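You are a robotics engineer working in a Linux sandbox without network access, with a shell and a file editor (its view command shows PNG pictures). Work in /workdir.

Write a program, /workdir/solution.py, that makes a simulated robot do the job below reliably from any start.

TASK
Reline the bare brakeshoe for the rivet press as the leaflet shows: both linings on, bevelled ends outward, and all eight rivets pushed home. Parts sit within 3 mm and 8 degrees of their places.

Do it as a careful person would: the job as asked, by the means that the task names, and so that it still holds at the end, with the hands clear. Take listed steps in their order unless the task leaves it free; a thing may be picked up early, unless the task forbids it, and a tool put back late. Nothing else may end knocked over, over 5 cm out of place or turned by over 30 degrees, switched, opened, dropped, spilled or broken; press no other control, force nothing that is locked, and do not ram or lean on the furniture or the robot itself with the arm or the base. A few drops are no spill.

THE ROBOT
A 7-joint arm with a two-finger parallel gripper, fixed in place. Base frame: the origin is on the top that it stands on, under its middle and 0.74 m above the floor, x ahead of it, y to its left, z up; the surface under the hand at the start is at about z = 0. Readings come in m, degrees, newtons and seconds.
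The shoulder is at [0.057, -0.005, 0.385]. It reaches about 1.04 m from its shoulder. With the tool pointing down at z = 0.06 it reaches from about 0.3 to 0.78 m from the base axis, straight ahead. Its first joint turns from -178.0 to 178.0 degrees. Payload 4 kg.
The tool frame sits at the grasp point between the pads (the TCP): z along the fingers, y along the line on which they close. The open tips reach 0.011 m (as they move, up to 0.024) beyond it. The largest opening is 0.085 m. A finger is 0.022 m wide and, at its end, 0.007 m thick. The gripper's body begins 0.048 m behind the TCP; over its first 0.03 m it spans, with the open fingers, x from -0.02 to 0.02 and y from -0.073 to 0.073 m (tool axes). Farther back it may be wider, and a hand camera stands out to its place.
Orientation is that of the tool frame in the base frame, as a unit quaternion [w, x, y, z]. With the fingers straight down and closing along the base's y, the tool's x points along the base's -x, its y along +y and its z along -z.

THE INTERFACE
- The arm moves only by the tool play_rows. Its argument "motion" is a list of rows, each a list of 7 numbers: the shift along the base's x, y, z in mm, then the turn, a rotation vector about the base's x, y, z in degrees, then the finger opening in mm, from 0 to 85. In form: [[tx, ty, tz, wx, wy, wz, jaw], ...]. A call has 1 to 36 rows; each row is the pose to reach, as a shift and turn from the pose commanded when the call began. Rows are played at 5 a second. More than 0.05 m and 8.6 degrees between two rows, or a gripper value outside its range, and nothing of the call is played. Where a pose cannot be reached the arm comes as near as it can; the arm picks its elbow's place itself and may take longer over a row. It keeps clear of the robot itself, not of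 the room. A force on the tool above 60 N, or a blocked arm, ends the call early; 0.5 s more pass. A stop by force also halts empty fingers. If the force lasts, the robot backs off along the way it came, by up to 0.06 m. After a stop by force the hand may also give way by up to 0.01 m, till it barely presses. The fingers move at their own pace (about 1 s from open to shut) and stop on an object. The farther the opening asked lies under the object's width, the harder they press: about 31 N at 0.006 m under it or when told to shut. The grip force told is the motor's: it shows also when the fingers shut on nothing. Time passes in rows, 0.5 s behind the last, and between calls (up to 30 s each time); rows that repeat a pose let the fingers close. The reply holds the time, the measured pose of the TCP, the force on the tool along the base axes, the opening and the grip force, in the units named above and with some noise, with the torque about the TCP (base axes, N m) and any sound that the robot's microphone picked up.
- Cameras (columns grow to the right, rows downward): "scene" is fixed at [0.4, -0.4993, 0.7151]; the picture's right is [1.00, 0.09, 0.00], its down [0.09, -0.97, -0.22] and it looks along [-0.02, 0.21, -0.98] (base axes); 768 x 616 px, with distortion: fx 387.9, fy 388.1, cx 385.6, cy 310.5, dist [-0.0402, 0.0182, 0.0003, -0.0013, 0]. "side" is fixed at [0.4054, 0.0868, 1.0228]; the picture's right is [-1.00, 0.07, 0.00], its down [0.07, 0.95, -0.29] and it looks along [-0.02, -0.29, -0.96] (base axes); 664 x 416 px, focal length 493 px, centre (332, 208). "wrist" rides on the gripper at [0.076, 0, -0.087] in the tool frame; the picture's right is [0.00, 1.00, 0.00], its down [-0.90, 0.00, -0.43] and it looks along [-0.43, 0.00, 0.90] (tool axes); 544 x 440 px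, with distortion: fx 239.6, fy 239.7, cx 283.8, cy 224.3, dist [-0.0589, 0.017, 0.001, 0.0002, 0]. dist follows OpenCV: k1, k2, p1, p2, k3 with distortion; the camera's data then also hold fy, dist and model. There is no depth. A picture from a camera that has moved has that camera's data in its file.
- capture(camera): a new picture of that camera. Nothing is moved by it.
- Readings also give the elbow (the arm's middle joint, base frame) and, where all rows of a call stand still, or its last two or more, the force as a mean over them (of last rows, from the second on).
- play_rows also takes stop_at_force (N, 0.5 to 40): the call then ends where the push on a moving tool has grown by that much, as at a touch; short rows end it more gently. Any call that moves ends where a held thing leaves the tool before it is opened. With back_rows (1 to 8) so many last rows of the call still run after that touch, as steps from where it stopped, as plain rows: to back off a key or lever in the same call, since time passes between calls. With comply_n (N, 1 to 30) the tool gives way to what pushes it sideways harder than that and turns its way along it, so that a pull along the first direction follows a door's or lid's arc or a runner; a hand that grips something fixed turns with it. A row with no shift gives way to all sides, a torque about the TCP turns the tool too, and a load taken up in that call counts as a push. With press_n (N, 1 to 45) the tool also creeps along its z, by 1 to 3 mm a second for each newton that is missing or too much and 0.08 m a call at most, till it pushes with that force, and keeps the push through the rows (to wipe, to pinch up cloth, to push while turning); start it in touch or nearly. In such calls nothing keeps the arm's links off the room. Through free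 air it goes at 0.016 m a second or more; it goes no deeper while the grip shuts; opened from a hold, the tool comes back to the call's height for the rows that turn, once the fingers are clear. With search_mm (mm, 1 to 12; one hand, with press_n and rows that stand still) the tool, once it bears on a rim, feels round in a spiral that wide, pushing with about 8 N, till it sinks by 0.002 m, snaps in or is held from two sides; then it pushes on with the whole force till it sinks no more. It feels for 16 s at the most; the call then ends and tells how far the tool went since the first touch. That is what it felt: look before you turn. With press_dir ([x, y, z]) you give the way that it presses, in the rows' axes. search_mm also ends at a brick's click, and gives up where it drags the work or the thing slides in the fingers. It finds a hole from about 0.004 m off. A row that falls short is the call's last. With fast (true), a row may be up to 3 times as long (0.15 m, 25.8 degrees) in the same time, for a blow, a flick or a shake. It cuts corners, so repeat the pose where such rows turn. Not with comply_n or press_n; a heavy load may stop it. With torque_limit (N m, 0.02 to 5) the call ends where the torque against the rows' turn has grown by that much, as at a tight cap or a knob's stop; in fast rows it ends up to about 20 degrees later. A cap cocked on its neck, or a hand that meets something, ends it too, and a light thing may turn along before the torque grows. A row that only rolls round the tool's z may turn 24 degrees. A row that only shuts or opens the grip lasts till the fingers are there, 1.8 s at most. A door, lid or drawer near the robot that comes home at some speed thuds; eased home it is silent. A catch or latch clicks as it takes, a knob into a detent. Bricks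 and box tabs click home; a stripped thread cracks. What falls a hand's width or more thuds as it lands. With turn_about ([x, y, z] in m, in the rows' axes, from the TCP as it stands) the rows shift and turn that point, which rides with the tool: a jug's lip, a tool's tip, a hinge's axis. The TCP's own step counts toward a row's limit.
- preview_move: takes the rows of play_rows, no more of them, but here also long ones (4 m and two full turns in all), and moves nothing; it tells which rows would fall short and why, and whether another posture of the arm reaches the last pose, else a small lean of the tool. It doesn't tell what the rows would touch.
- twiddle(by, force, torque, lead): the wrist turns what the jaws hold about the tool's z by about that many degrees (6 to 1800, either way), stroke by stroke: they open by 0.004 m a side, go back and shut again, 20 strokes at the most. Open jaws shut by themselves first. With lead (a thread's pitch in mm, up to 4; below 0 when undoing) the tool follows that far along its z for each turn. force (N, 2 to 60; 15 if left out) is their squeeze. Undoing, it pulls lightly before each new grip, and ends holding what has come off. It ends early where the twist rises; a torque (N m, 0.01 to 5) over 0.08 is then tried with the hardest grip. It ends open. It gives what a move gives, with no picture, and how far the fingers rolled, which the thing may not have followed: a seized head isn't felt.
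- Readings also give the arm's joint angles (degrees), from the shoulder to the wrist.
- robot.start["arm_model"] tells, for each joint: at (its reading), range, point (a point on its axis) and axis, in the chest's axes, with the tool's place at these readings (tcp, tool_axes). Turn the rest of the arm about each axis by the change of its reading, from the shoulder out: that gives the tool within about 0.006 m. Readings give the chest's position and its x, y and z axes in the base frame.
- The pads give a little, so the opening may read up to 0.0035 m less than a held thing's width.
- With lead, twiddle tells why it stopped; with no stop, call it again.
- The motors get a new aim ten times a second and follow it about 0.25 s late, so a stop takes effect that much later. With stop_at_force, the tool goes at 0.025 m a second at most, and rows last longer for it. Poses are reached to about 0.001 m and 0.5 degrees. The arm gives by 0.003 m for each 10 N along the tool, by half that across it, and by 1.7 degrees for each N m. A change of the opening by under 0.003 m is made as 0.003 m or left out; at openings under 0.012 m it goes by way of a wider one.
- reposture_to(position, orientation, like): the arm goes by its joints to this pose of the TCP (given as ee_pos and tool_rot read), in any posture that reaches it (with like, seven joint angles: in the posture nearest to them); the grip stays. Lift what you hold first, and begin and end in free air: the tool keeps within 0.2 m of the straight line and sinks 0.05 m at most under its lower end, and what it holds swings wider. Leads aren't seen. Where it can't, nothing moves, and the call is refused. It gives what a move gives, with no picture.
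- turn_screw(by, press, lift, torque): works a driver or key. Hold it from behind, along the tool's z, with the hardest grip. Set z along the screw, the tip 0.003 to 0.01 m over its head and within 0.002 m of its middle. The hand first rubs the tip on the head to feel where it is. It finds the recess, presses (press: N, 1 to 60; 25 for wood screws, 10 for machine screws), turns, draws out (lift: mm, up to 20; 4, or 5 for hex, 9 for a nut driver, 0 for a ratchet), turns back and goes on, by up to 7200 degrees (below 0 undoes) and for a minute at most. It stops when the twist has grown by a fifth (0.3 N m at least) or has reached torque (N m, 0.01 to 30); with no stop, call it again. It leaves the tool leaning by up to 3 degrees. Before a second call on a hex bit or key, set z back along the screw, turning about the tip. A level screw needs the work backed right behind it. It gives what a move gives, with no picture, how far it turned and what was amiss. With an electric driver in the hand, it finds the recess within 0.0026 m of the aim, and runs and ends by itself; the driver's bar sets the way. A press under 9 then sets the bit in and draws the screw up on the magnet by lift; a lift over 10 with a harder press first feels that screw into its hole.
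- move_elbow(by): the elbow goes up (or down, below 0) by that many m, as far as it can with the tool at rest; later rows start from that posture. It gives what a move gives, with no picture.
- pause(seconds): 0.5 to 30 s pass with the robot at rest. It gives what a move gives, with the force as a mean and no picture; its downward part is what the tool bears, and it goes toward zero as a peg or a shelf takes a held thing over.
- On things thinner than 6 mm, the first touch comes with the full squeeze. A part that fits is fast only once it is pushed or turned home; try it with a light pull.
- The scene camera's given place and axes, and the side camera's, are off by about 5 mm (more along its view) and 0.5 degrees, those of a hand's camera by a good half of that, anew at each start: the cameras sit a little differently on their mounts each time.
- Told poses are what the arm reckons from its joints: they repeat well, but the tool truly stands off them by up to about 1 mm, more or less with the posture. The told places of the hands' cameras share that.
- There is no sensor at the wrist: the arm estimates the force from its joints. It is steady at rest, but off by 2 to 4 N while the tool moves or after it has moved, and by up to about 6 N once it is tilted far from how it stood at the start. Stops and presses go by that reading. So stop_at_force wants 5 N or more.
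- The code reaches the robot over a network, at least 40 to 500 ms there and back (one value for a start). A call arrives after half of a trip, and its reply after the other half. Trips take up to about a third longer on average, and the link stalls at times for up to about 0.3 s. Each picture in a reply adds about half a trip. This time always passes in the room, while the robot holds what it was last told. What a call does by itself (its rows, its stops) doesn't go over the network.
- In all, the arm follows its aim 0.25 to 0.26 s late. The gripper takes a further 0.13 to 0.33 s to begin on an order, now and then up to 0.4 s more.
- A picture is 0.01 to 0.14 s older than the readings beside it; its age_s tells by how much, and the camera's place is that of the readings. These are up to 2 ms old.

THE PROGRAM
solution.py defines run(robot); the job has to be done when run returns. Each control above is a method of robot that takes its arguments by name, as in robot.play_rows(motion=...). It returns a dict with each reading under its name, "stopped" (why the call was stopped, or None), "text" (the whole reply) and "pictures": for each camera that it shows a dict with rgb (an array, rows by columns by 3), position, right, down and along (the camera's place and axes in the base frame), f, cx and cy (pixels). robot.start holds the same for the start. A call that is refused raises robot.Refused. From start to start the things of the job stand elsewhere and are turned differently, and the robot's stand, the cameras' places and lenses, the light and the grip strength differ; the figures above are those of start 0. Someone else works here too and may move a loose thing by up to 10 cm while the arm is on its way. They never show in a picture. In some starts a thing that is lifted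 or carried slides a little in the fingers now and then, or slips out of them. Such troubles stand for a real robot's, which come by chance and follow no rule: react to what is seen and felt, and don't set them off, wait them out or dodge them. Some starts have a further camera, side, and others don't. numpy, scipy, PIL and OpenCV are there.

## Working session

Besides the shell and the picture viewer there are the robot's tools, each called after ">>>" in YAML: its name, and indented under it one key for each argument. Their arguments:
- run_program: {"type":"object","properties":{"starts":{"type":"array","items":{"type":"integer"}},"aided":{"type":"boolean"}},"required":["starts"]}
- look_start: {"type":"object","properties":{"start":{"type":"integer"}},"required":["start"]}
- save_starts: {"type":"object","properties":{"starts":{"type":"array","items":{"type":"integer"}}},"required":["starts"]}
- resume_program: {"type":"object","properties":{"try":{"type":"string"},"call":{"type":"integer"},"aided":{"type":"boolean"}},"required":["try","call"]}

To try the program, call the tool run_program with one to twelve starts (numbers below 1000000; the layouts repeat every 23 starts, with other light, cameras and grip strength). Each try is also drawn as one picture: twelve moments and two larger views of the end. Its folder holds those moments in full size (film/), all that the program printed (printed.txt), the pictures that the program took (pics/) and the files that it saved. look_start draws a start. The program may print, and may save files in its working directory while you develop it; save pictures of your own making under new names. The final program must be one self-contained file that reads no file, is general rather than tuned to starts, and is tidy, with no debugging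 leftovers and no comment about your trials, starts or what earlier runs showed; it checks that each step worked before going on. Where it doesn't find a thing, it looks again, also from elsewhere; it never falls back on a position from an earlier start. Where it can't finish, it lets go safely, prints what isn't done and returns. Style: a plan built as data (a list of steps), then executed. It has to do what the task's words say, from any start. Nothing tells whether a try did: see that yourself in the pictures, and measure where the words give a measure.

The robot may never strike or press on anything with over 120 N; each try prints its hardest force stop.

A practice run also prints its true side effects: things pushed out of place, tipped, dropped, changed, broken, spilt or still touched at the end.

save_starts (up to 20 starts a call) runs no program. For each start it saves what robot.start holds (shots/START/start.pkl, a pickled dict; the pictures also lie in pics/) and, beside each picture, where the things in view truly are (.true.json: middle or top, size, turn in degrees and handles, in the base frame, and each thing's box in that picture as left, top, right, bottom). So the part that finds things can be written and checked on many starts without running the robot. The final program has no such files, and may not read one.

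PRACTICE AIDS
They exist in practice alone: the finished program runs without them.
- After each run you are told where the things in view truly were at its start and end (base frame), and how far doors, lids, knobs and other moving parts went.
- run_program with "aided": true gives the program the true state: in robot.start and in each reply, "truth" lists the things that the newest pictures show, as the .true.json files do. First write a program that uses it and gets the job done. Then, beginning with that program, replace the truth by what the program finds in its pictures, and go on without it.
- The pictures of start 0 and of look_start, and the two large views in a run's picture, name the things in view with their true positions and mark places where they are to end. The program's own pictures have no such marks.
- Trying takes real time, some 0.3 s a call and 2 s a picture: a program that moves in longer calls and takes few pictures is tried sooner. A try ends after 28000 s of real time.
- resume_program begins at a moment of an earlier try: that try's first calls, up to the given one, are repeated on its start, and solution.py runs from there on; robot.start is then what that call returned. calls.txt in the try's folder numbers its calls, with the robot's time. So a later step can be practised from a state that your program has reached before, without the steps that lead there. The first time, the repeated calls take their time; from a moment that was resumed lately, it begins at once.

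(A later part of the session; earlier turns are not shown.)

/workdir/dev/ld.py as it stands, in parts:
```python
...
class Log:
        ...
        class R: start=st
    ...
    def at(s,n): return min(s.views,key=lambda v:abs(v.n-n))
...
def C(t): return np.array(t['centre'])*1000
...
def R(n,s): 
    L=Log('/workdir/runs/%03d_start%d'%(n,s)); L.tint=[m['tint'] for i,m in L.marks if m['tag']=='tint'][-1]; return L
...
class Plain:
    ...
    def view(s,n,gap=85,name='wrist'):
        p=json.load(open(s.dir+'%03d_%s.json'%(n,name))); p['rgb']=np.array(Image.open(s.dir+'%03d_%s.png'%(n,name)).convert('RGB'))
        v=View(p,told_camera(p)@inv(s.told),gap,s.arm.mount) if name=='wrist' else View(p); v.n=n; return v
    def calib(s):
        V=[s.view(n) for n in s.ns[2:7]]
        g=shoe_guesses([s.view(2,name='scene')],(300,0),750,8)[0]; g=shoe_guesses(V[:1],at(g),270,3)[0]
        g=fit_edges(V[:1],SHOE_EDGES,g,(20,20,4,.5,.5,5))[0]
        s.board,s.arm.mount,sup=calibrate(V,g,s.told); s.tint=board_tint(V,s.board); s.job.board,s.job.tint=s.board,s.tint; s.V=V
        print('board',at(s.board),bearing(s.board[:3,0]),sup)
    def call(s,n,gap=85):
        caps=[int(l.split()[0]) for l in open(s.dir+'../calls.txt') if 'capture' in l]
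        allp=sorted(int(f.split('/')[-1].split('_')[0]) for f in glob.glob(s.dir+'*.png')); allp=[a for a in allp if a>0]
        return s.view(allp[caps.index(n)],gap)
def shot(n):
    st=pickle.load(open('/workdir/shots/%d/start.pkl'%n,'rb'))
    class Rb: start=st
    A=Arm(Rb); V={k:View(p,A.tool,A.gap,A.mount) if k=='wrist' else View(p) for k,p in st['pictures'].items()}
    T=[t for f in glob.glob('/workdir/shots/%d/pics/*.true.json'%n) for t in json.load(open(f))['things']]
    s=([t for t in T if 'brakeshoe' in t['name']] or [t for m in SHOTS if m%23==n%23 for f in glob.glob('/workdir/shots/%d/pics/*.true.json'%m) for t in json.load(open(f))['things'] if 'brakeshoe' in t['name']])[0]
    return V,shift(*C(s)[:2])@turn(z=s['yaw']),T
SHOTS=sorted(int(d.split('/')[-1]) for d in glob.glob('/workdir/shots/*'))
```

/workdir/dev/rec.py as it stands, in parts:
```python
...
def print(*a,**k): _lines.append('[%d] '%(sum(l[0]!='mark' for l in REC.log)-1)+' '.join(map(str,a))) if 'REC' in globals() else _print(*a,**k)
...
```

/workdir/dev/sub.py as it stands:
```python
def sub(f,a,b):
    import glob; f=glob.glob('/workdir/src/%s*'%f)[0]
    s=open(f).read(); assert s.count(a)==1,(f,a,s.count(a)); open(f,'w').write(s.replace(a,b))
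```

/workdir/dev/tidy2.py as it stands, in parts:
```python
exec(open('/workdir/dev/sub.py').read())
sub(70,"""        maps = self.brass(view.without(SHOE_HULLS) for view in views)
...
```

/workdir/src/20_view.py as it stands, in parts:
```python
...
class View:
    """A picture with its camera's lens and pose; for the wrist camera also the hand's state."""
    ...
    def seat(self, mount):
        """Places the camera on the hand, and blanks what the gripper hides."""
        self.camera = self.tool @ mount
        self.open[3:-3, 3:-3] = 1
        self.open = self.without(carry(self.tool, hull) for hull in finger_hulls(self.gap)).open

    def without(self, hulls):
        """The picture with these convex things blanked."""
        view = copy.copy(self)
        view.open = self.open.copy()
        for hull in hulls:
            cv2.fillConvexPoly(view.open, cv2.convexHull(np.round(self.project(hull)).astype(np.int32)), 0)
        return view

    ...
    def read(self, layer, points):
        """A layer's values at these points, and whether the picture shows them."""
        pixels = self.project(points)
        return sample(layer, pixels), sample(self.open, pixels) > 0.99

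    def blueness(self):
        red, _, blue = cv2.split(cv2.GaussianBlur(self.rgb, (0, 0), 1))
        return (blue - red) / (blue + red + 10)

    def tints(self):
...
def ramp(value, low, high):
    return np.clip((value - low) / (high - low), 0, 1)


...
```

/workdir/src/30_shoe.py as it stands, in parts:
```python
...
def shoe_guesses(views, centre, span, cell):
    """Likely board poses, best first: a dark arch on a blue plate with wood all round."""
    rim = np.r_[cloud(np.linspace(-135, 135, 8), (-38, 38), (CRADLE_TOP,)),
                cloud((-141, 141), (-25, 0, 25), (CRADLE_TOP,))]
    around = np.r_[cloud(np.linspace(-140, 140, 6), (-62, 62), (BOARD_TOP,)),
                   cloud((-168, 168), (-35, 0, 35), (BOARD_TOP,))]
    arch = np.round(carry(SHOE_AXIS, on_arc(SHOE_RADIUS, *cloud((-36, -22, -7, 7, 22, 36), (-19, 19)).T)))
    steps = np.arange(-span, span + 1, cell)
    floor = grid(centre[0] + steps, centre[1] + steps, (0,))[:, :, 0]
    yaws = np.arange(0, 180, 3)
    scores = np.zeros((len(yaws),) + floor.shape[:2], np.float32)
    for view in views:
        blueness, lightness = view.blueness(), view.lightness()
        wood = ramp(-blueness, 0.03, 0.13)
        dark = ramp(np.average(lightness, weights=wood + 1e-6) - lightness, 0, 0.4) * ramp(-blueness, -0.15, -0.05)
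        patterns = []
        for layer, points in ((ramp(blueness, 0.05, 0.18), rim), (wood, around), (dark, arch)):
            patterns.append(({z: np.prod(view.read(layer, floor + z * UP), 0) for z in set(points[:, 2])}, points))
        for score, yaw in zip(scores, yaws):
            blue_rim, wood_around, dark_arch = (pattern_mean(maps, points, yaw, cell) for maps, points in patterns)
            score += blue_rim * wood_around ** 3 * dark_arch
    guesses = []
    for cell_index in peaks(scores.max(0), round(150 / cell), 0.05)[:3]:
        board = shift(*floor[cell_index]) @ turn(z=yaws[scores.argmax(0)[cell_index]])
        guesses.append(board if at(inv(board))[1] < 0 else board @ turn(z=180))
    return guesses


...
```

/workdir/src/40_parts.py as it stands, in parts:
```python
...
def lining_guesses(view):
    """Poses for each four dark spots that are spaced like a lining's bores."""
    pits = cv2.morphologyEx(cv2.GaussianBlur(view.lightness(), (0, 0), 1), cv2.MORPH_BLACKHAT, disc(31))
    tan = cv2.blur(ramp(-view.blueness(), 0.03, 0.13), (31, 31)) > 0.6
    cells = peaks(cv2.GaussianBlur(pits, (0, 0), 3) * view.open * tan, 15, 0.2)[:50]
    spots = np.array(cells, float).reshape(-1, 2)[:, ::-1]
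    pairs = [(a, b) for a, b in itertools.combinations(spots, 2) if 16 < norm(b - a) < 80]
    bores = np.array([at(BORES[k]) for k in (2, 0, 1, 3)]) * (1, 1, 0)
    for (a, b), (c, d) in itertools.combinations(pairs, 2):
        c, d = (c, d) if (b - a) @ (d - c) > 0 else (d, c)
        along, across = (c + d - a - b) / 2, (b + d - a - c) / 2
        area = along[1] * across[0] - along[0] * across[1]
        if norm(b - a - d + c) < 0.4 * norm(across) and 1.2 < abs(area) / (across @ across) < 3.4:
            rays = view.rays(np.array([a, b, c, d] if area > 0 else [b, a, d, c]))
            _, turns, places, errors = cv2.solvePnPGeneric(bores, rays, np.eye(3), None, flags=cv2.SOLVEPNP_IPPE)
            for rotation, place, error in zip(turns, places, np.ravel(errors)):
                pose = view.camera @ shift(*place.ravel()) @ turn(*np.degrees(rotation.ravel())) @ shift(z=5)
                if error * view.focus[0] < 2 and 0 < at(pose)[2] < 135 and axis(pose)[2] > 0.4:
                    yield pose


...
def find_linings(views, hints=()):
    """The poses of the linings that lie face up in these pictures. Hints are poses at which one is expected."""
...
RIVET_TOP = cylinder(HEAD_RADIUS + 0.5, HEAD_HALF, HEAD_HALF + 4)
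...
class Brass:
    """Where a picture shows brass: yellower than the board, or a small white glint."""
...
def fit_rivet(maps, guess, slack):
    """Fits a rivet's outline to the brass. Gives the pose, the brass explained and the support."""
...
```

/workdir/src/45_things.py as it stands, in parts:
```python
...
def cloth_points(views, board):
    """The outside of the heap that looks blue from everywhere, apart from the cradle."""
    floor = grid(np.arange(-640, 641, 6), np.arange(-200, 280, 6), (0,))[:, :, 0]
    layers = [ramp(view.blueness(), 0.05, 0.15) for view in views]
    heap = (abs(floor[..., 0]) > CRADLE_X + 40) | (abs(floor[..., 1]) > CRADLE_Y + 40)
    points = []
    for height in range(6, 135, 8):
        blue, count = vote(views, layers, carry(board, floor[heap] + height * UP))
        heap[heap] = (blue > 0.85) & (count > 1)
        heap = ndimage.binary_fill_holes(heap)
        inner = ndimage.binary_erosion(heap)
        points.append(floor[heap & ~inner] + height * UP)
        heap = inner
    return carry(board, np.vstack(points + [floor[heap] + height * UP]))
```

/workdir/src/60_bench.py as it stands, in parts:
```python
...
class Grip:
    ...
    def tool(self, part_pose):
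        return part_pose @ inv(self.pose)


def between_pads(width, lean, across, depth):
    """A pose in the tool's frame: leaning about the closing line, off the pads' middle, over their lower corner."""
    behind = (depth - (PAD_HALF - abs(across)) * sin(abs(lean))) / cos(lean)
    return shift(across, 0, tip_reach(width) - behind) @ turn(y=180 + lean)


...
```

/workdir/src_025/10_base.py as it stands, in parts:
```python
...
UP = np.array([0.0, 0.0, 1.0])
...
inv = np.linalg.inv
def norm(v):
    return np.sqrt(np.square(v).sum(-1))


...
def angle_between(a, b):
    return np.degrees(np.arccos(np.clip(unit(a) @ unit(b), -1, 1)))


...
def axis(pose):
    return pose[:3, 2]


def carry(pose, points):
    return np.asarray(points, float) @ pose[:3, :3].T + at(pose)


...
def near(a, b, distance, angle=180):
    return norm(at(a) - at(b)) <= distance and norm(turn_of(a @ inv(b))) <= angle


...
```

```bash
cd /workdir && cat > dev/e1.py <<'EOF'
exec(open('/workdir/dev/sub.py').read())
sub(20,'''        red, _, blue = cv2.split(cv2.GaussianBlur(self.rgb, (0, 0), 1))
        return (blue - red) / (blue + red + 10)
''','''        """How much bluer each pixel is than the bench's wood, which is the warmest large thing in any light."""
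        red, _, blue = cv2.split(cv2.GaussianBlur(self.rgb, (0, 0), 1))
        balance = (blue - red) / (blue + red + 10)
        return balance - np.percentile(balance, 5)
''')
sub(30,"wood = ramp(-blueness, 0.03, 0.13)","wood = ramp(blueness, 0.16, 0.06)")
sub(30,"ramp(-blueness, -0.15, -0.05)","ramp(blueness, 0.34, 0.24)")
sub(30,"ramp(blueness, 0.05, 0.18)","ramp(blueness, 0.23, 0.35)")
sub(40,"ramp(-view.blueness(), 0.03, 0.13)","ramp(view.blueness(), 0.2, 0.1)")
sub(45,"ramp(view.blueness(), 0.05, 0.15)","ramp(view.blueness(), 0.26, 0.36)")
EOF
python dev/e1.py; cat > dev/t35.py <<'EOF'
exec(open('/workdir/dev/ld.py').read())
_pk=peaks; last=[]
def peaks(s,a,b):
    r=_pk(s,a,b); last[:]=[round(float(s[c]),2) for c in _pk(s,a,0.01)[:3]]; return r
out=[]
for n in SHOTS[int(sys.argv[1])::2]:
    V,B,T=shot(n); row=[n]
    for names in (('scene','wrist'),('scene',)):
        G=shoe_guesses([V[k] for k in names],(300,0),750,8); ok=bool(G) and near(G[0],B,30,12); row+=[ok,last[0] if last else 0,last[1] if last[1:] else 0]
        if not ok: print(n,n%23,names,last,[near(g,B,30,12) for g in G],flush=True)
    out.append(row)
print(np.percentile(np.array(out,float)[:,1:],(0,5,50,95,100),axis=0))
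EOF
export OMP_NUM_THREADS=1; (python dev/t35.py 0 > /tmp/a0.txt 2>&1 &); python dev/t35.py 1; sleep 8; cat /tmp/a0.txt; cat dev/t25.py | head -40
```

```text
17 17 ('scene', 'wrist') [0.29, 0.16, 0.16] [np.False_, np.False_, np.False_]
17 17 ('scene',) [0.29, 0.16, 0.12] [np.False_, np.False_, np.False_]
[[0.   0.29 0.05 0.   0.21 0.04]
 [1.   0.36 0.06 1.   0.3  0.06]
 [1.   0.68 0.1  1.   0.48 0.09]
 [1.   1.11 0.17 1.   0.69 0.16]
 [1.   1.4  0.18 1.   0.71 0.18]]
5044 7 ('scene',) [0.38, 0.1, 0.08] [np.False_, np.False_, np.False_]
[[1.   0.25 0.04 0.   0.18 0.04]
 [1.   0.35 0.06 1.   0.28 0.05]
 [1.   0.62 0.11 1.   0.46 0.1 ]
 [1.   1.12 0.17 1.   0.64 0.15]
 [1.   1.39 0.18 1.   0.78 0.17]]
# re-evaluate every logged lining fit
exec(open('/workdir/dev/ld.py').read())
from multiprocessing import Pool
def one(d):
    L=R(int(d[5:8]),int(d.split('start')[1])); out=[]
    for n,m in L.marks:
        if m['tag']!='lin': continue
        v=[v for v in L.views if v.n<=n]; g=m['guess']; who=m['who']; vs=v[-1:]
        if who=='refit': p=Lining(g).refit(v[-1],None,g)[0]
        elif who=='refit_held': p=Lining(g).refit_held(v[-1],None,g)[0]
        elif who=='confirm_lining': p=fit_edges(vs,LINING_EDGES,g,(3, 3, 1.5, 0.5, 0.5, 1), (5, 4, 3, 2, 1.5))[0]
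        elif who=='check_side': vs=v[-2:]; p=min(find_linings(vs,[g]),key=lambda p:norm(at(p)-at(g)),default=g)
        else: continue
        T=[t for t in vs[-1].truth if t['name']=='brake lining']
        if not T: continue
        t=min(T,key=lambda t:norm(C(t)-at(p)))
        e=[carry(inv(q),C(t))-(0,0,-11.5) for q in (m['pose'],p)]
        def sup(M):
            M=posed(p,M); k=sum(match_edges(x,M,1.5).expected for x in vs); return edge_support(vs,M),k
        out.append((d[5:],n,who,e[0],e[1],sup(LINING_EDGES),sup(BORE_EDGES),edge_support(vs,posed(p,BORE_EDGES),20)))
    return out
with Pool(4) as P: res=sum(P.map(one,sorted(glob.glob('runs/01[34]_*')+glob.glob('runs/024_*'))),[])
pickle.dump(res,open('/tmp/res.pkl','wb'))
for who in ('refit','refit_held','confirm_lining','check_side'):
    r=[x for x in res if x[2]==who]; good=[x for x in r if norm(x[4])<3]; og=[x for x in r if norm(x[3])<3]
    print(who,len(r),'old ok',len(og),np.mean([x[3] for x in og],0),np.std([x[3] for x in og],0),'new ok',len(good),np.mean([x[4] for x in good],0),np.std([x[4] for x in good],0))
    print('   good: all',np.percentile([x[5][0] for x in good],[0,2,10,50]),'bores',np.percentile([x[6][0] for x in good],[0,2,10,50]),'n',np.percentile([x[6][1] for x in good],[0,2,10,50]),'ls',np.percentile([x[7] for x in good],[0,2,10,50]))
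    for x in r:
        if norm(x[4])>=3 and x[5][0]>.3 or norm(x[4])<3 and min(x[5][0],x[7])<.68: print('   bad',x[0],x[1],x[4],'%.2f %.2f %d %.2f'%(x[5][0],*x[6],x[7]))
```

```bash
cd /workdir && cat > dev/t36.py <<'EOF'
exec(open('/workdir/dev/ld.py').read())
from multiprocessing import Pool
OLD={}; exec(''.join(open(f).read() for f in sorted(glob.glob('/workdir/src_025/*.py'))),OLD)
newb=View.blueness
def one(d):
    if d=='100':
        P=Plain(26,100); P.calib(); W=[P.view(n) for n in P.ns[1:15]]; B=P.board; T=[np.array([213,626,23]),np.array([236,98,23])]
    else:
        L=Log(d); W=[v for v in L.views if v.tool is not None]; B=L.board; T=[C(t) for v in W[6:14] for t in v.truth if t['name']=='brake lining']
    out=[d[-11:]]
    for f,b in ((OLD['cloth_points'],OLD['View'].blueness),(cloth_points,newb)):
        View.blueness=b; c=carry(inv(B),f(W[1:14],B)); m=c[:,0]>300; out.append('%4d stray %2d x0 %3.0f h %3.0f'%(m.sum(),(~m).sum(),c[m,0].min(initial=999),c[:,2].max(initial=0)))
    for V in (W[6:10],W[10:14]):
        out.append([round(float(min(norm(carry(p,(0,0,-11.5))-t) for t in T)),1) for p in find_linings(V)]); out.append([int(any(min(norm(at(g)-t) for t in T)<30 for g in lining_guesses(v))) for v in V])
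    return out
with Pool(2) as P:
    for o in P.imap(one,['100']+sorted(glob.glob('runs/014_*')+glob.glob('runs/02[45]_*'))): print(*o,sep=' | ',flush=True)
EOF
OMP_NUM_THREADS=1 python dev/t36.py
```

```text
100 | 1116 stray 28 x0 392 h 102 | 1065 stray  0 x0 392 h  94 | [1.4] | [1, 1, 1, 1] | [0.4] | [1, 1, 0, 1]
014_start24 |  808 stray  0 x0 392 h  70 |  903 stray  0 x0 392 h  78 | [1.8] | [1, 0, 0, 1] | [0.9] | [1, 1, 0, 1]
014_start27 | 1066 stray  0 x0 398 h  94 | 1066 stray  0 x0 398 h  94 | [0.5] | [1, 1, 1, 1] | [2.4] | [1, 0, 0, 0]
014_start28 |  856 stray 18 x0 392 h  94 |  831 stray  7 x0 392 h  94 | [0.7] | [1, 1, 1, 0] | [0.8] | [1, 1, 1, 1]
014_start30 |  874 stray  0 x0 392 h  86 |  874 stray  0 x0 392 h  86 | [0.9] | [1, 1, 1, 1] | [0.3] | [1, 0, 0, 0]
014_start33 |  966 stray 25 x0 392 h  86 |  953 stray  0 x0 392 h  86 | [0.6] | [1, 1, 1, 1] | [0.5] | [1, 1, 0, 1]
014_start34 |  490 stray  0 x0 392 h  62 |  490 stray  0 x0 392 h  62 | [1.5] | [1, 1, 1, 1] | [1.7] | [1, 0, 0, 0]
014_start40 |  942 stray  0 x0 392 h  94 |  934 stray  0 x0 392 h  94 | [0.9] | [1, 1, 1, 0] | [0.6] | [1, 1, 0, 1]
014_start42 |  727 stray  0 x0 392 h  70 |  743 stray  0 x0 392 h  78 | [1.4] | [1, 1, 1, 1] | [1.7] | [1, 1, 1, 1]
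024_start46 |  854 stray 58 x0 392 h  94 |  862 stray  0 x0 392 h  86 | [0.3] | [1, 1, 1, 1] | [0.5] | [1, 1, 0, 0]
024_start52 |  693 stray  0 x0 392 h  78 |  693 stray  0 x0 392 h  78 | [1.8] | [1, 1, 1, 1] | [1.3] | [1, 1, 0, 0]
024_start54 |  789 stray  0 x0 392 h  70 |  793 stray  0 x0 392 h  70 | [0.5] | [1, 1, 1, 1] | [1.0] | [1, 1, 0, 0]
024_start55 |  822 stray  7 x0 392 h  78 |  816 stray  0 x0 392 h  70 | [0.7] | [1, 1, 1, 1] | [0.4] | [1, 1, 0, 0]
024_start57 |  568 stray 299 x0 392 h  70 |  561 stray  2 x0 392 h  70 | [0.2] | [1, 1, 1, 1] | [0.9] | [1, 0, 0, 0]
024_start58 |    1 stray  0 x0 464 h   6 |  954 stray  0 x0 392 h 102 | [0.4] | [1, 1, 1, 1] | [1.0] | [1, 1, 0, 0]
024_start59 |  778 stray  0 x0 392 h  86 |  776 stray  0 x0 392 h  86 | [1.1] | [1, 1, 1, 1] | [1.1] | [1, 1, 1, 0]
024_start60 | 1068 stray  0 x0 392 h 102 | 1061 stray  0 x0 392 h 102 | [0.3] | [1, 1, 1, 1] | [0.9] | [1, 1, 0, 0]
024_start61 |  717 stray  0 x0 392 h  70 |  722 stray  0 x0 392 h  78 | [0.4] | [1, 1, 1, 1] | [0.6] | [1, 1, 1, 0]
024_start64 |  629 stray  0 x0 392 h  70 |  622 stray  0 x0 392 h  70 | [0.9] | [1, 1, 1, 1] | [0.4] | [1, 0, 0, 0]
024_start67 |  978 stray  0 x0 392 h  94 |  999 stray  0 x0 392 h  94 | [0.2] | [1, 1, 1, 1] | [0.3] | [1, 1, 0, 0]
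024_start68 |  526 stray  0 x0 392 h  62 |  526 stray  0 x0 392 h  62 | [1.0] | [1, 1, 1, 1] | [0.8] | [1, 0, 0, 0]
025_start59 |  780 stray  0 x0 392 h  78 |  777 stray  0 x0 392 h  78 | [0.9] | [1, 1, 1, 1] | [0.6] | [1, 1, 1, 0]
025_start70 |  473 stray  0 x0 392 h  54 |  870 stray  0 x0 392 h  94 | [0.6] | [1, 0, 0, 0] | [1.1] | [1, 1, 0, 1]
025_start71 |  796 stray 316 x0 392 h  78 |  790 stray  7 x0 392 h  78 | [0.2] | [1, 1, 1, 1] | [0.7] | [1, 1, 0, 0]
025_start72 |  826 stray  2 x0 392 h  86 |  834 stray  0 x0 392 h  86 | [0.6] | [1, 1, 1, 1] | [0.9] | [1, 1, 0, 1]
025_start73 |  865 stray  0 x0 398 h  78 |  887 stray  0 x0 398 h  78 | [0.8] | [1, 1, 1, 1] | [1.8] | [1, 1, 0, 0]
025_start74 | 1113 stray  1 x0 392 h 102 | 1114 stray  1 x0 392 h 102 | [0.3] | [1, 1, 1, 0] | [2.1] | [1, 1, 1, 1]
025_start76 |  689 stray  0 x0 392 h  70 |  687 stray  0 x0 392 h  70 | [0.7] | [1, 1, 1, 1] | [0.8] | [1, 0, 0, 0]
025_start77 |  793 stray 10 x0 392 h  78 |  784 stray  0 x0 392 h  78 | [1.0] | [1, 1, 1, 1] | [0.9] | [1, 1, 0, 0]
025_start79 |  812 stray  0 x0 392 h  86 |  812 stray  0 x0 392 h  86 | [1.0] | [1, 0, 1, 1] | [0.8] | [1, 1, 0, 1]
025_start82 |  731 stray  0 x0 392 h  78 |  722 stray  0 x0 392 h  78 | [1.1] | [1, 1, 1, 1] | [1.2] | [1, 1, 1, 0]
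025_start85 |  928 stray  0 x0 392 h  94 |  937 stray  0 x0 392 h  94 | [0.5] | [1, 1, 1, 1] | [0.9] | [1, 1, 0, 0]
025_start88 |  773 stray  6 x0 392 h  86 |  772 stray  0 x0 392 h  86 | [0.8] | [1, 1, 1, 1] | [1.4] | [1, 1, 1, 1]
board [264.41 330.85   0.16] -90.04496944597106 0.9446579554189085
```

```bash
cd /workdir && cat > dev/t37.py <<'EOF'
# collect held-rivet pictures with truth
exec(open('/workdir/dev/ld.py').read())
from multiprocessing import Pool
def one(d):
    L=R(int(d[5:8]),int(d.split('start')[1])); out=[]
    for n,m in L.marks:
        if m['tag']!='riv' or m['who']!='refit_held': continue
        v=[v for v in L.views if v.n<=n][-1]; T=[t for t in v.truth if 'rivet' in t['name'] and norm(C(t)-at(v.tool))<45]
        if out and out[-1]['n']==n: out.pop()
        out.append(dict(run=d[5:],n=n,rgb=v.rgb.astype(np.uint8),state={k:x for k,x in v.__dict__.items() if k not in('rgb','open','truth')},tint=L.tint,guess=m['guess'],pose=m['pose'],truth=min(T,key=lambda t:norm(C(t)-at(m['pose']))) if T else None,board=L.board))
    return out
with Pool(2) as P: res=sum(P.map(one,sorted(glob.glob('runs/01[34]_*')+glob.glob('runs/02[45]_*'))),[])
pickle.dump(res,open('/tmp/held.pkl','wb')); print(len(res),sum(r['truth'] is None for r in res))
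def lam(p): return np.degrees(np.arctan2(-p[0,2],-p[2,2]))
for r in res:
    if r['truth'] is None: continue
    T=r['state']['tool']; g=inv(T)@r['guess']; p=inv(T)@r['pose']; t=r['truth']
    e=carry(inv(r['pose']),C(t))+(0,0,10); dt=t['tilt']-angle_between(axis(r['pose']),UP)
    if abs(lam(p)-lam(g))>5 or norm(e)>1.5 or abs(dt)>5 or norm(at(p)-at(g))>3: print(r['run'],r['n'],'gap %.1f lam %.0f -> %.0f'%(r['state']['gap'],lam(g),lam(p)),at(g),at(p)-at(g),'err',e,'dtilt %.0f'%dt)
EOF
OMP_NUM_THREADS=1 python dev/t37.py
```

```text
369 0
013_start25 79 gap 12.5 lam 22 -> 22 [ 5.5  0.  19.9] [-1.06 -0.13  0.43] err [-1.52  0.21 -0.26] dtilt -0
013_start25 100 gap 12.5 lam 22 -> 22 [ 5.5 -0.  19.9] [-1.34 -0.27  0.54] err [-1.56  0.42  0.32] dtilt 1
013_start25 145 gap 12.5 lam 16 -> 16 [ 3.3  -0.47 20.33] [-0.1  -0.08  0.03] err [-1.62  0.37  0.72] dtilt 2
013_start25 197 gap 12.5 lam 16 -> 16 [ 4.    0.   20.13] [-1.17 -0.1   0.33] err [-1.7  -0.02  0.08] dtilt 1
013_start25 287 gap 11.9 lam 38 -> 38 [-7.   -0.   20.62] [-2.02 -0.05  1.56] err [-2.37  0.36 -0.61] dtilt 2
013_start25 315 gap 11.9 lam 22 -> 22 [ 5.5  0.  19.9] [-2.53 -0.17  1.02] err [-2.73 -0.05  0.84] dtilt -3
013_start26 97 gap 12.5 lam 16 -> 16 [ 4.    0.   20.13] [-0.53  0.63  0.15] err [-2.05 -0.11  0.41] dtilt -2
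013_start26 118 gap 12.5 lam 22 -> 22 [ 5.5  0.  19.9] [-2.52  0.35  1.02] err [-2.88  0.08  0.43] dtilt -1
013_start26 140 gap 12.2 lam 22 -> 22 [ 5.5  0.  19.9] [-0.74 -0.03  0.3 ] err [-2.09  0.62 -0.2 ] dtilt 0
013_start26 162 gap 12.5 lam 16 -> 16 [ 4.   -0.   20.13] [-1.11  0.61  0.32] err [-2.44 -0.18  0.07] dtilt -2
013_start26 208 gap 12.5 lam 22 -> 22 [ 5.5  0.  19.9] [-1.65  0.18  0.67] err [-1.72 -0.37  0.59] dtilt 1
013_start26 214 gap 12.5 lam 22 -> 22 [ 3.85  0.18 20.57] [-0.37  0.13  0.15] err [-3.03 -0.96  0.53] dtilt -1
013_start26 219 gap 12.5 lam 22 -> 22 [ 3.48  0.31 20.72] [-0.01 -0.02  0.  ] err [-2.75 -1.41  0.55] dtilt -1
013_start26 239 gap 12.5 lam 22 -> 22 [ 5.5 -0.  19.9] [-0.56  0.27  0.23] err [-2.63 -0.29  0.05] dtilt -0
013_start26 259 gap 12.5 lam 22 -> 22 [ 5.5  0.  19.9] [-1.48  0.25  0.6 ] err [-2.25 -0.66  0.45] dtilt -0
013_start26 307 gap 12.5 lam 35 -> 35 [-7.    0.   20.62] [-2.29  0.24  1.62] err [-3.03 -0.33  0.11] dtilt 1
013_start26 334 gap 12.2 lam 22 -> 22 [ 5.5  0.  19.9] [-1.25  0.02  0.51] err [-2.41  0.21  0.19] dtilt 1
013_start39 212 gap 12.0 lam 22 -> 22 [ 5.5 -0.  19.9] [-1.57 -0.15  0.63] err [-2.64  0.36  1.45] dtilt 1
013_start39 235 gap 12.3 lam 22 -> 22 [ 5.5 -0.  19.9] [-1.99 -0.39  0.81] err [-2.99 -0.29  0.01] dtilt 1
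013_start39 240 gap 12.3 lam 22 -> 22 [ 3.51 -0.39 20.7 ] [-0.09 -0.04  0.04] err [-3.09 -0.21  0.26] dtilt 0
013_start39 245 gap 12.3 lam 22 -> 22 [ 3.41 -0.44 20.74] [-0.31  0.33  0.12] err [-3.17 -0.42  0.45] dtilt 0
013_start39 265 gap 12.3 lam 22 -> 22 [ 5.5 -0.  19.9] [-1.59  0.16  0.64] err [-2.79  0.36  1.24] dtilt 2
013_start39 270 gap 12.3 lam 22 -> 22 [ 3.91  0.16 20.54] [-0.11 -0.29  0.04] err [-2.54  0.57  0.19] dtilt 1
013_start39 275 gap 12.3 lam 22 -> 22 [ 3.8  -0.12 20.59] [-0.02 -0.01  0.01] err [-3.13  0.81  0.35] dtilt 1
013_start39 295 gap 12.0 lam 22 -> 22 [ 5.5 -0.  19.9] [-0.95 -0.1   0.39] err [-2.22 -0.14  0.2 ] dtilt 1
013_start39 300 gap 12.0 lam 22 -> 22 [ 4.55 -0.1  20.28] [-0.05  0.03  0.02] err [-3.1   0.   -0.08] dtilt 1
013_start39 305 gap 12.0 lam 22 -> 22 [ 4.5  -0.07 20.3 ] [ 0.06  0.03 -0.02] err [-3.03 -0.25  0.36] dtilt 1
013_start43 80 gap 12.4 lam 22 -> 22 [ 5.5 -0.  19.9] [-0.62  0.21  0.25] err [-1.96  0.37  0.19] dtilt -0
013_start43 100 gap 12.1 lam 22 -> 22 [ 5.5  0.  19.9] [-1.83  0.15  0.74] err [-2.66  0.27  0.08] dtilt -0
013_start43 122 gap 12.4 lam 22 -> 22 [ 5.5 -0.  19.9] [-1.22  0.17  0.49] err [-2.65  0.11  0.65] dtilt -0
013_start43 143 gap 12.4 lam 16 -> 16 [ 4.   -0.   20.13] [-1.13  0.21  0.32] err [-2.21 -0.03 -0.06] dtilt 0
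013_start43 188 gap 12.4 lam 22 -> 22 [ 5.5  0.  19.9] [-1.27  0.3   0.51] err [-2.7  -0.62  0.2 ] dtilt 2
013_start43 208 gap 12.1 lam 22 -> 22 [ 5.5  0.  19.9] [-1.2  -0.2   0.49] err [-1.78  0.38 -0.5 ] dtilt 1
013_start43 228 gap 12.1 lam 16 -> 16 [ 4.   -0.   20.13] [-1.18  0.16  0.34] err [-2.59 -0.31 -0.09] dtilt 1
013_start43 233 gap 12.1 lam 16 -> 16 [ 2.82  0.16 20.47] [-0.36  0.04  0.1 ] err [-2.63  0.29 -0.21] dtilt -1
013_start43 238 gap 12.1 lam 16 -> 16 [ 2.46  0.19 20.57] [-0.02 -0.    0.  ] err [-1.86  0.13 -0.94] dtilt -1
013_start43 310 gap 12.1 lam 38 -> 38 [-7.    0.   20.62] [-1.91  0.11  1.47] err [-3.77 -0.58 -0.65] dtilt 1
013_start43 336 gap 12.4 lam 22 -> 22 [ 5.5  0.  19.9] [-0.97  0.1   0.39] err [-2.35 -0.66 -0.13] dtilt 2
014_start24 97 gap 12.2 lam 22 -> 28 [ 5.5  0.  19.9] [-0.9  -0.27  0.36] err [-0.96 -0.14  0.51] dtilt 2
014_start24 166 gap 12.2 lam 22 -> 22 [ 5.5  0.  19.9] [-0.69 -0.34  0.28] err [-1.36  0.43  1.23] dtilt 1
014_start24 229 gap 12.2 lam 22 -> 22 [ 5.5  0.  19.9] [ 0.52 -0.42 -0.21] err [ 0.52 -0.48  1.81] dtilt -0
014_start24 269 gap 12.2 lam 22 -> 29 [ 5.5  0.  19.9] [-1.69 -0.04  0.68] err [ 0.34 -0.09  0.08] dtilt -7
014_start24 271 gap 12.2 lam 29 -> 29 [ 3.81 -0.04 20.58] [ 0.19  0.05 -0.1 ] err [ 1.42 -0.77  0.  ] dtilt -6
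014_start27 99 gap 12.4 lam 22 -> 29 [ 5.5 -0.  19.9] [-0.67  0.3   0.27] err [ 0.01 -0.09 -0.55] dtilt 1
014_start27 340 gap 12.4 lam 22 -> 29 [ 5.5 -0.  19.9] [-1.24  0.2   0.5 ] err [-1.12  0.05 -0.18] dtilt -6
014_start27 342 gap 12.4 lam 29 -> 29 [ 4.26  0.2  20.4 ] [ 0.31  0.15 -0.17] err [-0.51  0.13  0.51] dtilt -6
014_start28 100 gap 12.4 lam 22 -> 22 [ 5.5  0.  19.9] [-1.07 -0.51  0.43] err [-1.32  0.02  1.88] dtilt 1
014_start28 140 gap 12.4 lam 22 -> 22 [ 5.5  0.  19.9] [-1.28 -0.1   0.52] err [-1.51  0.43  0.94] dtilt -1
014_start28 203 gap 12.4 lam 22 -> 29 [ 5.5 -0.  19.9] [-2.1  -0.14  0.85] err [-1.51  0.62  0.02] dtilt -7
014_start28 205 gap 12.4 lam 29 -> 29 [ 3.4  -0.14 20.75] [ 0.28  0.04 -0.16] err [-0.79 -0.24  0.58] dtilt -6
014_start28 231 gap 12.4 lam 16 -> 16 [ 2.8  -0.27 20.47] [ 0.    0.01 -0.  ] err [-1.79  0.49 -0.11] dtilt -0
014_start28 324 gap 12.4 lam 22 -> 28 [ 5.5 -0.  19.9] [-0.9  -0.18  0.36] err [-0.58  0.31 -0.3 ] dtilt -6
014_start28 326 gap 12.4 lam 28 -> 28 [ 4.6  -0.18 20.26] [ 0.17  0.15 -0.09] err [-0.14  0.4  -0.39] dtilt -6
014_start30 165 gap 12.6 lam 22 -> 28 [ 5.5  0.  19.9] [-0.86  0.06  0.35] err [-0.39 -0.46  0.89] dtilt 1
014_start30 167 gap 12.6 lam 28 -> 28 [ 4.64  0.06 20.25] [-0.16  0.03  0.09] err [-1.48 -0.3   0.49] dtilt 3
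014_start30 364 gap 12.6 lam 22 -> 29 [ 5.5  0.  19.9] [-2.02  0.11  0.82] err [ 0.01 -0.52  0.75] dtilt -6
014_start30 366 gap 12.6 lam 29 -> 29 [ 3.48  0.11 20.72] [ 0.4   0.11 -0.22] err [-0.57 -0.61  0.92] dtilt -6
014_start33 128 gap 12.3 lam 22 -> 29 [ 5.5 -0.  19.9] [-0.01 -0.21  0.  ] err [-0.53 -0.44  0.65] dtilt 2
014_start33 130 gap 12.3 lam 29 -> 29 [ 5.49 -0.21 19.9 ] [-0.11 -0.08  0.06] err [-1.39  0.61  0.2 ] dtilt 3
014_start33 216 gap 12.3 lam 22 -> 22 [ 5.5  0.  19.9] [-0.97  0.09  0.39] err [-1.51  0.28  0.76] dtilt -0
014_start33 276 gap 12.3 lam 22 -> 28 [ 5.5 -0.  19.9] [-0.73 -0.17  0.29] err [0.29 0.05 0.22] dtilt -6
014_start33 278 gap 12.3 lam 28 -> 28 [ 4.77 -0.17 20.19] [ 0.47  0.09 -0.26] err [0.2  0.22 0.26] dtilt -5
014_start34 101 gap 12.4 lam 22 -> 29 [ 5.5  0.  19.9] [-1.88 -0.14  0.76] err [-0.23  0.15  0.23] dtilt 2
014_start34 293 gap 12.4 lam 22 -> 28 [ 5.5  0.  19.9] [-0.84 -0.13  0.34] err [-0.16  0.7   0.22] dtilt -5
014_start34 295 gap 12.4 lam 28 -> 28 [ 4.66 -0.13 20.24] [-0.02  0.25  0.01] err [-0.22 -0.06 -0.23] dtilt -6
014_start40 122 gap 12.5 lam 22 -> 28 [ 5.5  0.  19.9] [-1.96 -0.21  0.79] err [-0.39 -0.04  0.2 ] dtilt 1
014_start40 207 gap 12.5 lam 22 -> 22 [ 5.5  0.  19.9] [-0.85 -0.01  0.34] err [-1.51  0.17 -0.5 ] dtilt -1
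014_start40 247 gap 12.2 lam 22 -> 29 [ 5.5 -0.  19.9] [-1.72 -0.14  0.7 ] err [-0.62  0.29  0.15] dtilt -7
014_start40 249 gap 12.2 lam 29 -> 29 [ 3.78 -0.14 20.59] [ 0.38  0.08 -0.21] err [-0.83 -0.29  0.5 ] dtilt -6
014_start42 79 gap 12.5 lam 22 -> 22 [ 5.5 -0.  19.9] [-1.23  0.25  0.5 ] err [-1.63  0.12  1.14] dtilt -1
014_start42 99 gap 12.5 lam 22 -> 22 [ 5.5  0.  19.9] [-0.13  0.27  0.05] err [-1.14 -0.65  1.31] dtilt -0
014_start42 166 gap 12.0 lam 37 -> 37 [-7.    0.   20.62] [-0.44  0.27  0.33] err [-0.09 -1.39  0.87] dtilt 0
014_start42 257 gap 12.5 lam 22 -> 22 [ 5.5  0.  19.9] [-0.85  0.28  0.34] err [-0.88 -0.78  1.78] dtilt -2
014_start42 298 gap 12.5 lam 22 -> 29 [ 5.5  0.  19.9] [-1.8   0.04  0.73] err [-0.78 -1.09  0.46] dtilt -5
014_start42 300 gap 12.5 lam 29 -> 29 [ 3.7   0.04 20.63] [ 0.34  0.15 -0.18] err [-0.5  -0.48  0.2 ] dtilt -6
024_start46 192 gap 12.5 lam 22 -> 22 [ 5.5 -0.  19.9] [-0.69 -0.2   0.28] err [-1.45 -0.52  0.32] dtilt 0
024_start46 213 gap 12.0 lam 22 -> 28 [ 5.5 -0.  19.9] [-1.32 -0.18  0.53] err [-0.55 -0.15  0.57] dtilt 2
024_start46 345 gap 12.5 lam 22 -> 28 [ 5.5  0.  19.9] [-1.99  0.    0.8 ] err [-0.99 -0.28  0.89] dtilt -6
024_start46 347 gap 12.5 lam 28 -> 28 [ 3.51  0.   20.7 ] [ 0.4   0.07 -0.22] err [-0.73  0.15  0.86] dtilt -7
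024_start46 368 gap 12.0 lam 22 -> 22 [ 5.5  0.  19.9] [ 1.37 -0.06 -0.55] err [ 1.72 -0.08 -0.89] dtilt -1
024_start52 126 gap 11.6 lam 22 -> 22 [ 5.5  0.  19.9] [ 1.62 -0.04 -0.65] err [-0.01 -0.37  1.5 ] dtilt 0
024_start52 147 gap 12.4 lam 16 -> 16 [ 4.   -0.   20.13] [ 0.25 -0.41 -0.07] err [-0.58 -0.91  1.17] dtilt 1
024_start52 195 gap 12.0 lam 22 -> 22 [ 5.5  0.  19.9] [ 0.02  0.07 -0.01] err [1.93 0.11 0.83] dtilt -1
024_start52 216 gap 12.0 lam 22 -> 22 [ 5.5  0.  19.9] [ 0.11 -0.06 -0.04] err [ 1.49 -0.37  1.15] dtilt -0
024_start54 235 gap 12.4 lam 16 -> 22 [ 4.    0.   20.13] [-2.09 -0.01  0.6 ] err [-0.48  0.39 -0.24] dtilt -6
024_start54 237 gap 12.4 lam 22 -> 22 [ 1.91 -0.01 20.73] [ 0.01  0.01 -0.  ] err [ 0.16 -0.26 -0.5 ] dtilt -6
024_start55 103 gap 12.5 lam 22 -> 22 [ 5.5  0.  19.9] [-1.3   0.24  0.53] err [-1.51  0.67  0.97] dtilt -1
024_start55 213 gap 11.9 lam 22 -> 22 [ 5.5 -0.  19.9] [-0.94 -0.31  0.38] err [-1.38  0.45  0.41] dtilt 1
024_start55 234 gap 12.5 lam 22 -> 22 [ 5.5  0.  19.9] [-0.73  0.34  0.29] err [-1.07 -0.67  1.07] dtilt 1
024_start55 255 gap 12.5 lam 22 -> 28 [ 5.5  0.  19.9] [-1.46  0.09  0.59] err [-0.75  0.37  0.43] dtilt -6
024_start55 257 gap 12.5 lam 28 -> 28 [ 4.04  0.09 20.49] [ 0.06  0.22 -0.03] err [-1.35  0.44  0.82] dtilt -6
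024_start57 105 gap 12.2 lam 22 -> 29 [ 5.5  0.  19.9] [-1.59 -0.06  0.64] err [-1.17  0.05 -0.17] dtilt 1
024_start57 261 gap 11.9 lam 22 -> 28 [ 5.5  0.  19.9] [-0.09 -0.25  0.04] err [-0.84  0.36  0.57] dtilt -5
024_start57 263 gap 11.9 lam 28 -> 28 [ 5.41 -0.25 19.94] [ 0.12  0.2  -0.07] err [-0.69 -0.12  0.66] dtilt -6
024_start58 123 gap 12.0 lam 22 -> 29 [ 5.5  0.  19.9] [-0.53 -0.14  0.22] err [-0.22 -0.31  0.94] dtilt 0
024_start58 226 gap 12.0 lam 22 -> 22 [ 5.5 -0.  19.9] [ 1.99 -0.11 -0.8 ] err [ 2.45  0.99 -1.79] dtilt -0
024_start58 231 gap 12.0 lam 22 -> 22 [ 7.49 -0.11 19.09] [ 0.13  0.   -0.05] err [ 2.3   0.01 -1.72] dtilt -1
024_start58 236 gap 12.0 lam 22 -> 22 [ 7.62 -0.11 19.04] [ 0.   -0.02  0.  ] err [ 2.52  0.1  -1.16] dtilt -1
024_start58 346 gap 12.0 lam 22 -> 29 [ 5.5  0.  19.9] [-1.04 -0.22  0.42] err [ 0.09 -0.34  0.8 ] dtilt -5
024_start58 348 gap 12.0 lam 29 -> 29 [ 4.46 -0.22 20.32] [ 0.39  0.15 -0.22] err [0.23 0.04 0.77] dtilt -6
024_start59 234 gap 12.0 lam 39 -> 39 [-7.    0.   20.62] [ 1.79  0.05 -1.46] err [ 3.25 -0.61 -1.44] dtilt 4
024_start59 264 gap 12.0 lam 22 -> 22 [ 5.5 -0.  19.9] [-0.86  0.01  0.35] err [-1.22 -0.7   1.73] dtilt -4
024_start60 102 gap 12.0 lam 22 -> 29 [ 5.5  0.  19.9] [-1.81 -0.22  0.73] err [-0.45  0.04  0.45] dtilt 3
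024_start60 104 gap 12.0 lam 29 -> 29 [ 3.69 -0.22 20.63] [-0.93 -0.01  0.52] err [-2.04 -0.73  0.08] dtilt 3
024_start60 125 gap 12.4 lam 22 -> 29 [ 5.5  0.  19.9] [-2.04 -0.14  0.83] err [-0.4   0.77  1.1 ] dtilt 1
024_start60 306 gap 12.4 lam 22 -> 30 [ 5.5  0.  19.9] [-1.15 -0.01  0.46] err [ 0.01  0.31 -0.02] dtilt -6
024_start60 308 gap 12.4 lam 30 -> 30 [ 4.35 -0.01 20.36] [ 0.46  0.13 -0.26] err [ 0.32  0.21 -0.56] dtilt -7
024_start61 102 gap 12.3 lam 22 -> 28 [ 5.5  0.  19.9] [-1.03 -0.39  0.42] err [-0.87  0.54  0.2 ] dtilt 2
024_start61 104 gap 12.3 lam 28 -> 28 [ 4.47 -0.39 20.31] [-0.23 -0.11  0.12] err [-1.31  0.45  0.82] dtilt 3
024_start61 335 gap 12.3 lam 35 -> 35 [-7.    0.   20.62] [-0.92 -0.36  0.65] err [-1.99  0.56  0.3 ] dtilt 0
024_start61 363 gap 12.0 lam 22 -> 28 [ 5.5 -0.  19.9] [-1.62 -0.41  0.65] err [-1.03  0.85 -0.24] dtilt -6
024_start61 365 gap 12.0 lam 28 -> 28 [ 3.88 -0.41 20.55] [ 0.14  0.29 -0.08] err [-0.37 -0.09  0.34] dtilt -7
024_start67 157 gap 12.4 lam 22 -> 28 [ 5.5  0.  19.9] [-1.64  0.17  0.66] err [-0.22 -0.29  0.14] dtilt 2
024_start67 317 gap 12.4 lam 22 -> 28 [ 5.5  0.  19.9] [-0.66  0.19  0.27] err [-0.09 -0.23 -0.19] dtilt -6
024_start67 319 gap 12.4 lam 28 -> 28 [ 4.84  0.19 20.16] [ 0.42  0.08 -0.22] err [-0.61 -0.02 -0.28] dtilt -6
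024_start68 306 gap 12.3 lam 22 -> 28 [ 5.5  0.  19.9] [-1.17 -0.04  0.47] err [ 0.21 -0.22 -0.43] dtilt -6
024_start68 308 gap 12.3 lam 28 -> 28 [ 4.33 -0.04 20.37] [ 0.16  0.11 -0.09] err [ 0.65 -0.18 -0.09] dtilt -6
025_start59 123 gap 12.3 lam 22 -> 28 [ 5.5  0.  19.9] [-0.86  0.07  0.35] err [ 0.76 -0.11 -0.41] dtilt 2
025_start59 169 gap 12.0 lam 34 -> 34 [-7.   -0.   20.62] [ 0.07 -0.04 -0.05] err [-2.11 -0.31  0.99] dtilt 2
025_start70 327 gap 12.0 lam 22 -> 28 [ 5.5 -0.  19.9] [-1.13 -0.07  0.46] err [ 0.53 -0.37  0.05] dtilt -6
025_start70 329 gap 12.0 lam 28 -> 28 [ 4.37 -0.07 20.36] [ 0.14  0.19 -0.07] err [0.93 0.13 0.05] dtilt -6
025_start72 129 gap 12.2 lam 22 -> 28 [ 5.5  0.  19.9] [-1.04 -0.14  0.42] err [0.19 0.38 0.3 ] dtilt 2
025_start72 319 gap 12.2 lam 38 -> 38 [-7.    0.   20.62] [-2.29 -0.04  1.82] err [-2.15  0.34  0.71] dtilt 1
025_start73 102 gap 12.4 lam 22 -> 22 [ 5.5  0.  19.9] [-1.02 -0.25  0.41] err [-1.67  0.33  0.73] dtilt 1
025_start73 173 gap 12.0 lam 38 -> 38 [-7.    0.   20.62] [-0.62  0.08  0.48] err [-0.62 -1.43 -0.04] dtilt 1
025_start73 363 gap 12.0 lam 22 -> 28 [ 5.5  0.  19.9] [-1.22 -0.33  0.49] err [-0.46  0.03  0.11] dtilt -6
025_start73 365 gap 12.0 lam 28 -> 28 [ 4.28 -0.33 20.39] [ 0.26  0.22 -0.14] err [ 0.45 -1.13 -0.12] dtilt -6
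025_start73 370 gap 12.0 lam 28 -> 28 [ 4.54 -0.11 20.25] [ 0.03  0.02 -0.02] err [ 0.54 -0.85 -0.33] dtilt -6
025_start73 375 gap 11.6 lam 28 -> 28 [ 4.57 -0.09 20.23] [-0.01 -0.01  0.  ] err [ 0.41 -0.57  0.12] dtilt -6
025_start74 124 gap 12.2 lam 22 -> 22 [ 5.5  0.  19.9] [ 0.65 -0.69 -0.26] err [ 1.59  1.09 -0.82] dtilt 1
025_start74 211 gap 12.2 lam 22 -> 29 [ 5.5  0.  19.9] [-1.83 -0.19  0.74] err [-0.07  0.3  -0.67] dtilt -6
025_start74 213 gap 12.2 lam 29 -> 29 [ 3.67 -0.19 20.64] [ 0.46 -0.05 -0.25] err [ 0.06  0.59 -0.47] dtilt -7
025_start76 82 gap 12.0 lam 22 -> 22 [ 5.5  0.  19.9] [ 1.    0.16 -0.4 ] err [ 0.71 -0.69 -1.19] dtilt -1
025_start76 124 gap 12.0 lam 22 -> 22 [ 5.5  0.  19.9] [ 1.26 -0.03 -0.51] err [ 1.07  0.01 -1.26] dtilt 0
025_start76 326 gap 12.5 lam 22 -> 22 [ 5.5 -0.  19.9] [-0.64  0.04  0.26] err [-1.43 -0.32  0.66] dtilt -2
025_start77 255 gap 12.4 lam 22 -> 28 [ 5.5 -0.  19.9] [-1.13 -0.11  0.46] err [-0.58  0.1   0.23] dtilt -5
025_start77 257 gap 12.4 lam 28 -> 28 [ 4.37 -0.11 20.35] [ 0.05  0.05 -0.03] err [ 0.66 -0.53  0.29] dtilt -6
025_start79 201 gap 11.9 lam 42 -> 42 [-7.    0.   20.54] [-0.54  0.33  0.48] err [-1.45  0.34  0.81] dtilt 1
025_start82 123 gap 11.9 lam 22 -> 28 [ 5.5 -0.  19.9] [-1.27 -0.2   0.51] err [-0.08  0.26  0.32] dtilt 3
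025_start82 170 gap 11.9 lam 41 -> 41 [-7.    0.   20.54] [-1.39 -0.18  1.21] err [-3.    0.06  1.04] dtilt 1
025_start82 309 gap 12.5 lam 22 -> 22 [ 5.5 -0.  19.9] [-1.16  0.01  0.47] err [-1.08 -0.18  1.16] dtilt -3
025_start85 360 gap 12.3 lam 22 -> 29 [ 5.5  0.  19.9] [-0.8  -0.04  0.33] err [0.65 0.   0.22] dtilt -6
025_start85 362 gap 12.3 lam 29 -> 29 [ 4.7  -0.04 20.22] [ 0.23 -0.07 -0.13] err [ 0.72 -0.33 -0.36] dtilt -6
025_start88 80 gap 12.3 lam 22 -> 22 [ 5.5  0.  19.9] [-0.33 -0.09  0.13] err [-1.84  0.32  0.2 ] dtilt -1
025_start88 122 gap 12.3 lam 22 -> 22 [ 5.5  0.  19.9] [ 0.61 -0.14 -0.24] err [-1.44  0.4   0.54] dtilt -0
```

```bash
cd /workdir && cat dev/t29.py; cat > dev/t38.py <<'EOF'
exec(open('/workdir/dev/ld.py').read())
from multiprocessing import Pool
res=pickle.load(open('/tmp/held.pkl','rb'))
def lam(p): return np.degrees(np.arctan2(-p[0,2],-p[2,2]))
def mk(r):
    v=View.__new__(View); v.__dict__.update(r['state']); v.rgb=r['rgb'].astype(np.float32); v.open=np.zeros(v.rgb.shape[:2],np.float32); v.seat(inv(v.tool)@v.camera); return v
def fit(v,tint,g,free,rounds):
    p=g
    for _ in range(rounds): p,_,s=fit_rivet([Brass(v.without([carry(p,RIVET_TOP)]),tint,glints=False)],g,(3,1,0,2,free,0))
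    return p,s
def one(r):
    v=mk(r); g=r['guess']; T=inv(v.tool); a,sa=fit(v,r['tint'],g,5,2); b,sb=fit(v,r['tint'],g,0,2)
    tip=C(r['truth'])-11.5*axis(g)
    return [lam(T@a)-lam(T@g),sa,sb,*carry(inv(a),tip)[:2],*carry(inv(b),tip)[:2],angle_between(axis(g),UP)]
sel=[r for r in res if not r['run'].startswith('013') and abs(at(inv(r['state']['tool'])@r['guess'])[1])<1e-6 and at(inv(r['state']['tool'])@r['guess'])[0]>0]
with Pool(2) as P: o=np.array(P.map(one,sel))
for nm,m in (('all',o[:,0]<99),('swing>6',o[:,0]>6),('inner',o[:,7]<20),('outer',o[:,7]>20)):
    print(nm,m.sum()); print(np.percentile(o[m,:7],(0,5,50,95,100),axis=0))
P=Plain(26,108); P.calib(); v=P.call(365,12.3); g=v.tool@between_pads(12,16,4,5.5+16/30)
for free in (0,5):
    p,s=fit(v,P.tint,g,free,2); print('108',lam(inv(v.tool)@p),s)
EOF
OMP_NUM_THREADS=1 python dev/t38.py
```

```text
exec(open('/workdir/dev/t14.py').read().split("if __name__")[0])
from multiprocessing import Pool
B,g,leaf,P=layout(int(sys.argv[1])); S=Space(B,[leaf,carry(B,cloth)],[],0)
def one(a):
    x,y=a; q=np.array([x,y,0.]); k=0
    for yaw in range(10,360,90):
        r=Rivet(B@lying((x,y,floor_height(q)),yaw+x+y))
        k+=bool(S.picks(r))
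    return k
xs=range(-420,421,30); ys=[-200,-160,-125,-110,-85,-60,-35,35,60,100,150,170,195,215]
with Pool(2) as PP: res=np.array(PP.map(one,[(x,y) for y in ys for x in xs],4)).reshape(len(ys),-1)
print('leaflet',at(inv(B)@P))
for y,r in list(zip(ys,res))[::-1]: print('%5d'%y,''.join('0123.'[k] for k in r))
all 256
[[-3.63  0.    0.   -1.39 -1.47 -2.31 -1.46]
 [ 2.06  0.8   0.79 -0.28 -0.7  -1.51 -0.69]
 [ 4.3   1.01  0.98  0.8   0.12 -0.4   0.12]
 [ 6.67  1.06  1.03  1.96  0.84  0.95  0.84]
 [ 8.02  1.08  1.05  2.92  1.14  2.45  1.08]]
swing>6 37
[[ 6.1   0.87  0.81 -0.09 -0.7  -2.31 -0.75]
 [ 6.12  0.89  0.83  0.2  -0.46 -1.91 -0.45]
 [ 6.49  0.98  0.92  1.    0.02 -1.12 -0.01]
 [ 7.25  1.03  0.98  1.85  0.72  0.03  0.74]
 [ 8.02  1.06  1.    2.04  0.83  0.15  0.78]]
inner 130
[[-1.15  0.    0.   -1.23 -1.47 -1.84 -1.46]
 [ 2.04  0.96  0.94 -0.29 -0.66 -1.13 -0.66]
 [ 3.83  1.03  1.    0.77  0.13 -0.33  0.13]
 [ 5.56  1.06  1.03  1.81  0.81  1.04  0.8 ]
 [ 7.43  1.07  1.04  2.87  1.14  1.93  1.08]]
outer 126
[[-3.63  0.72  0.67 -1.39 -1.13 -2.31 -1.13]
 [ 2.09  0.78  0.73 -0.17 -0.71 -1.58 -0.73]
 [ 5.01  0.98  0.95  0.89  0.11 -0.52  0.1 ]
 [ 6.86  1.05  1.02  2.01  0.86  0.86  0.86]
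 [ 8.02  1.08  1.05  2.92  1.05  2.45  1.04]]
board [215.25 428.16  -0.1 ] -90.09565415110785 0.9166666666666666
108 16.000000020575904 0.7499418190735563
108 32.020389020962185 1.0463102004225717
```

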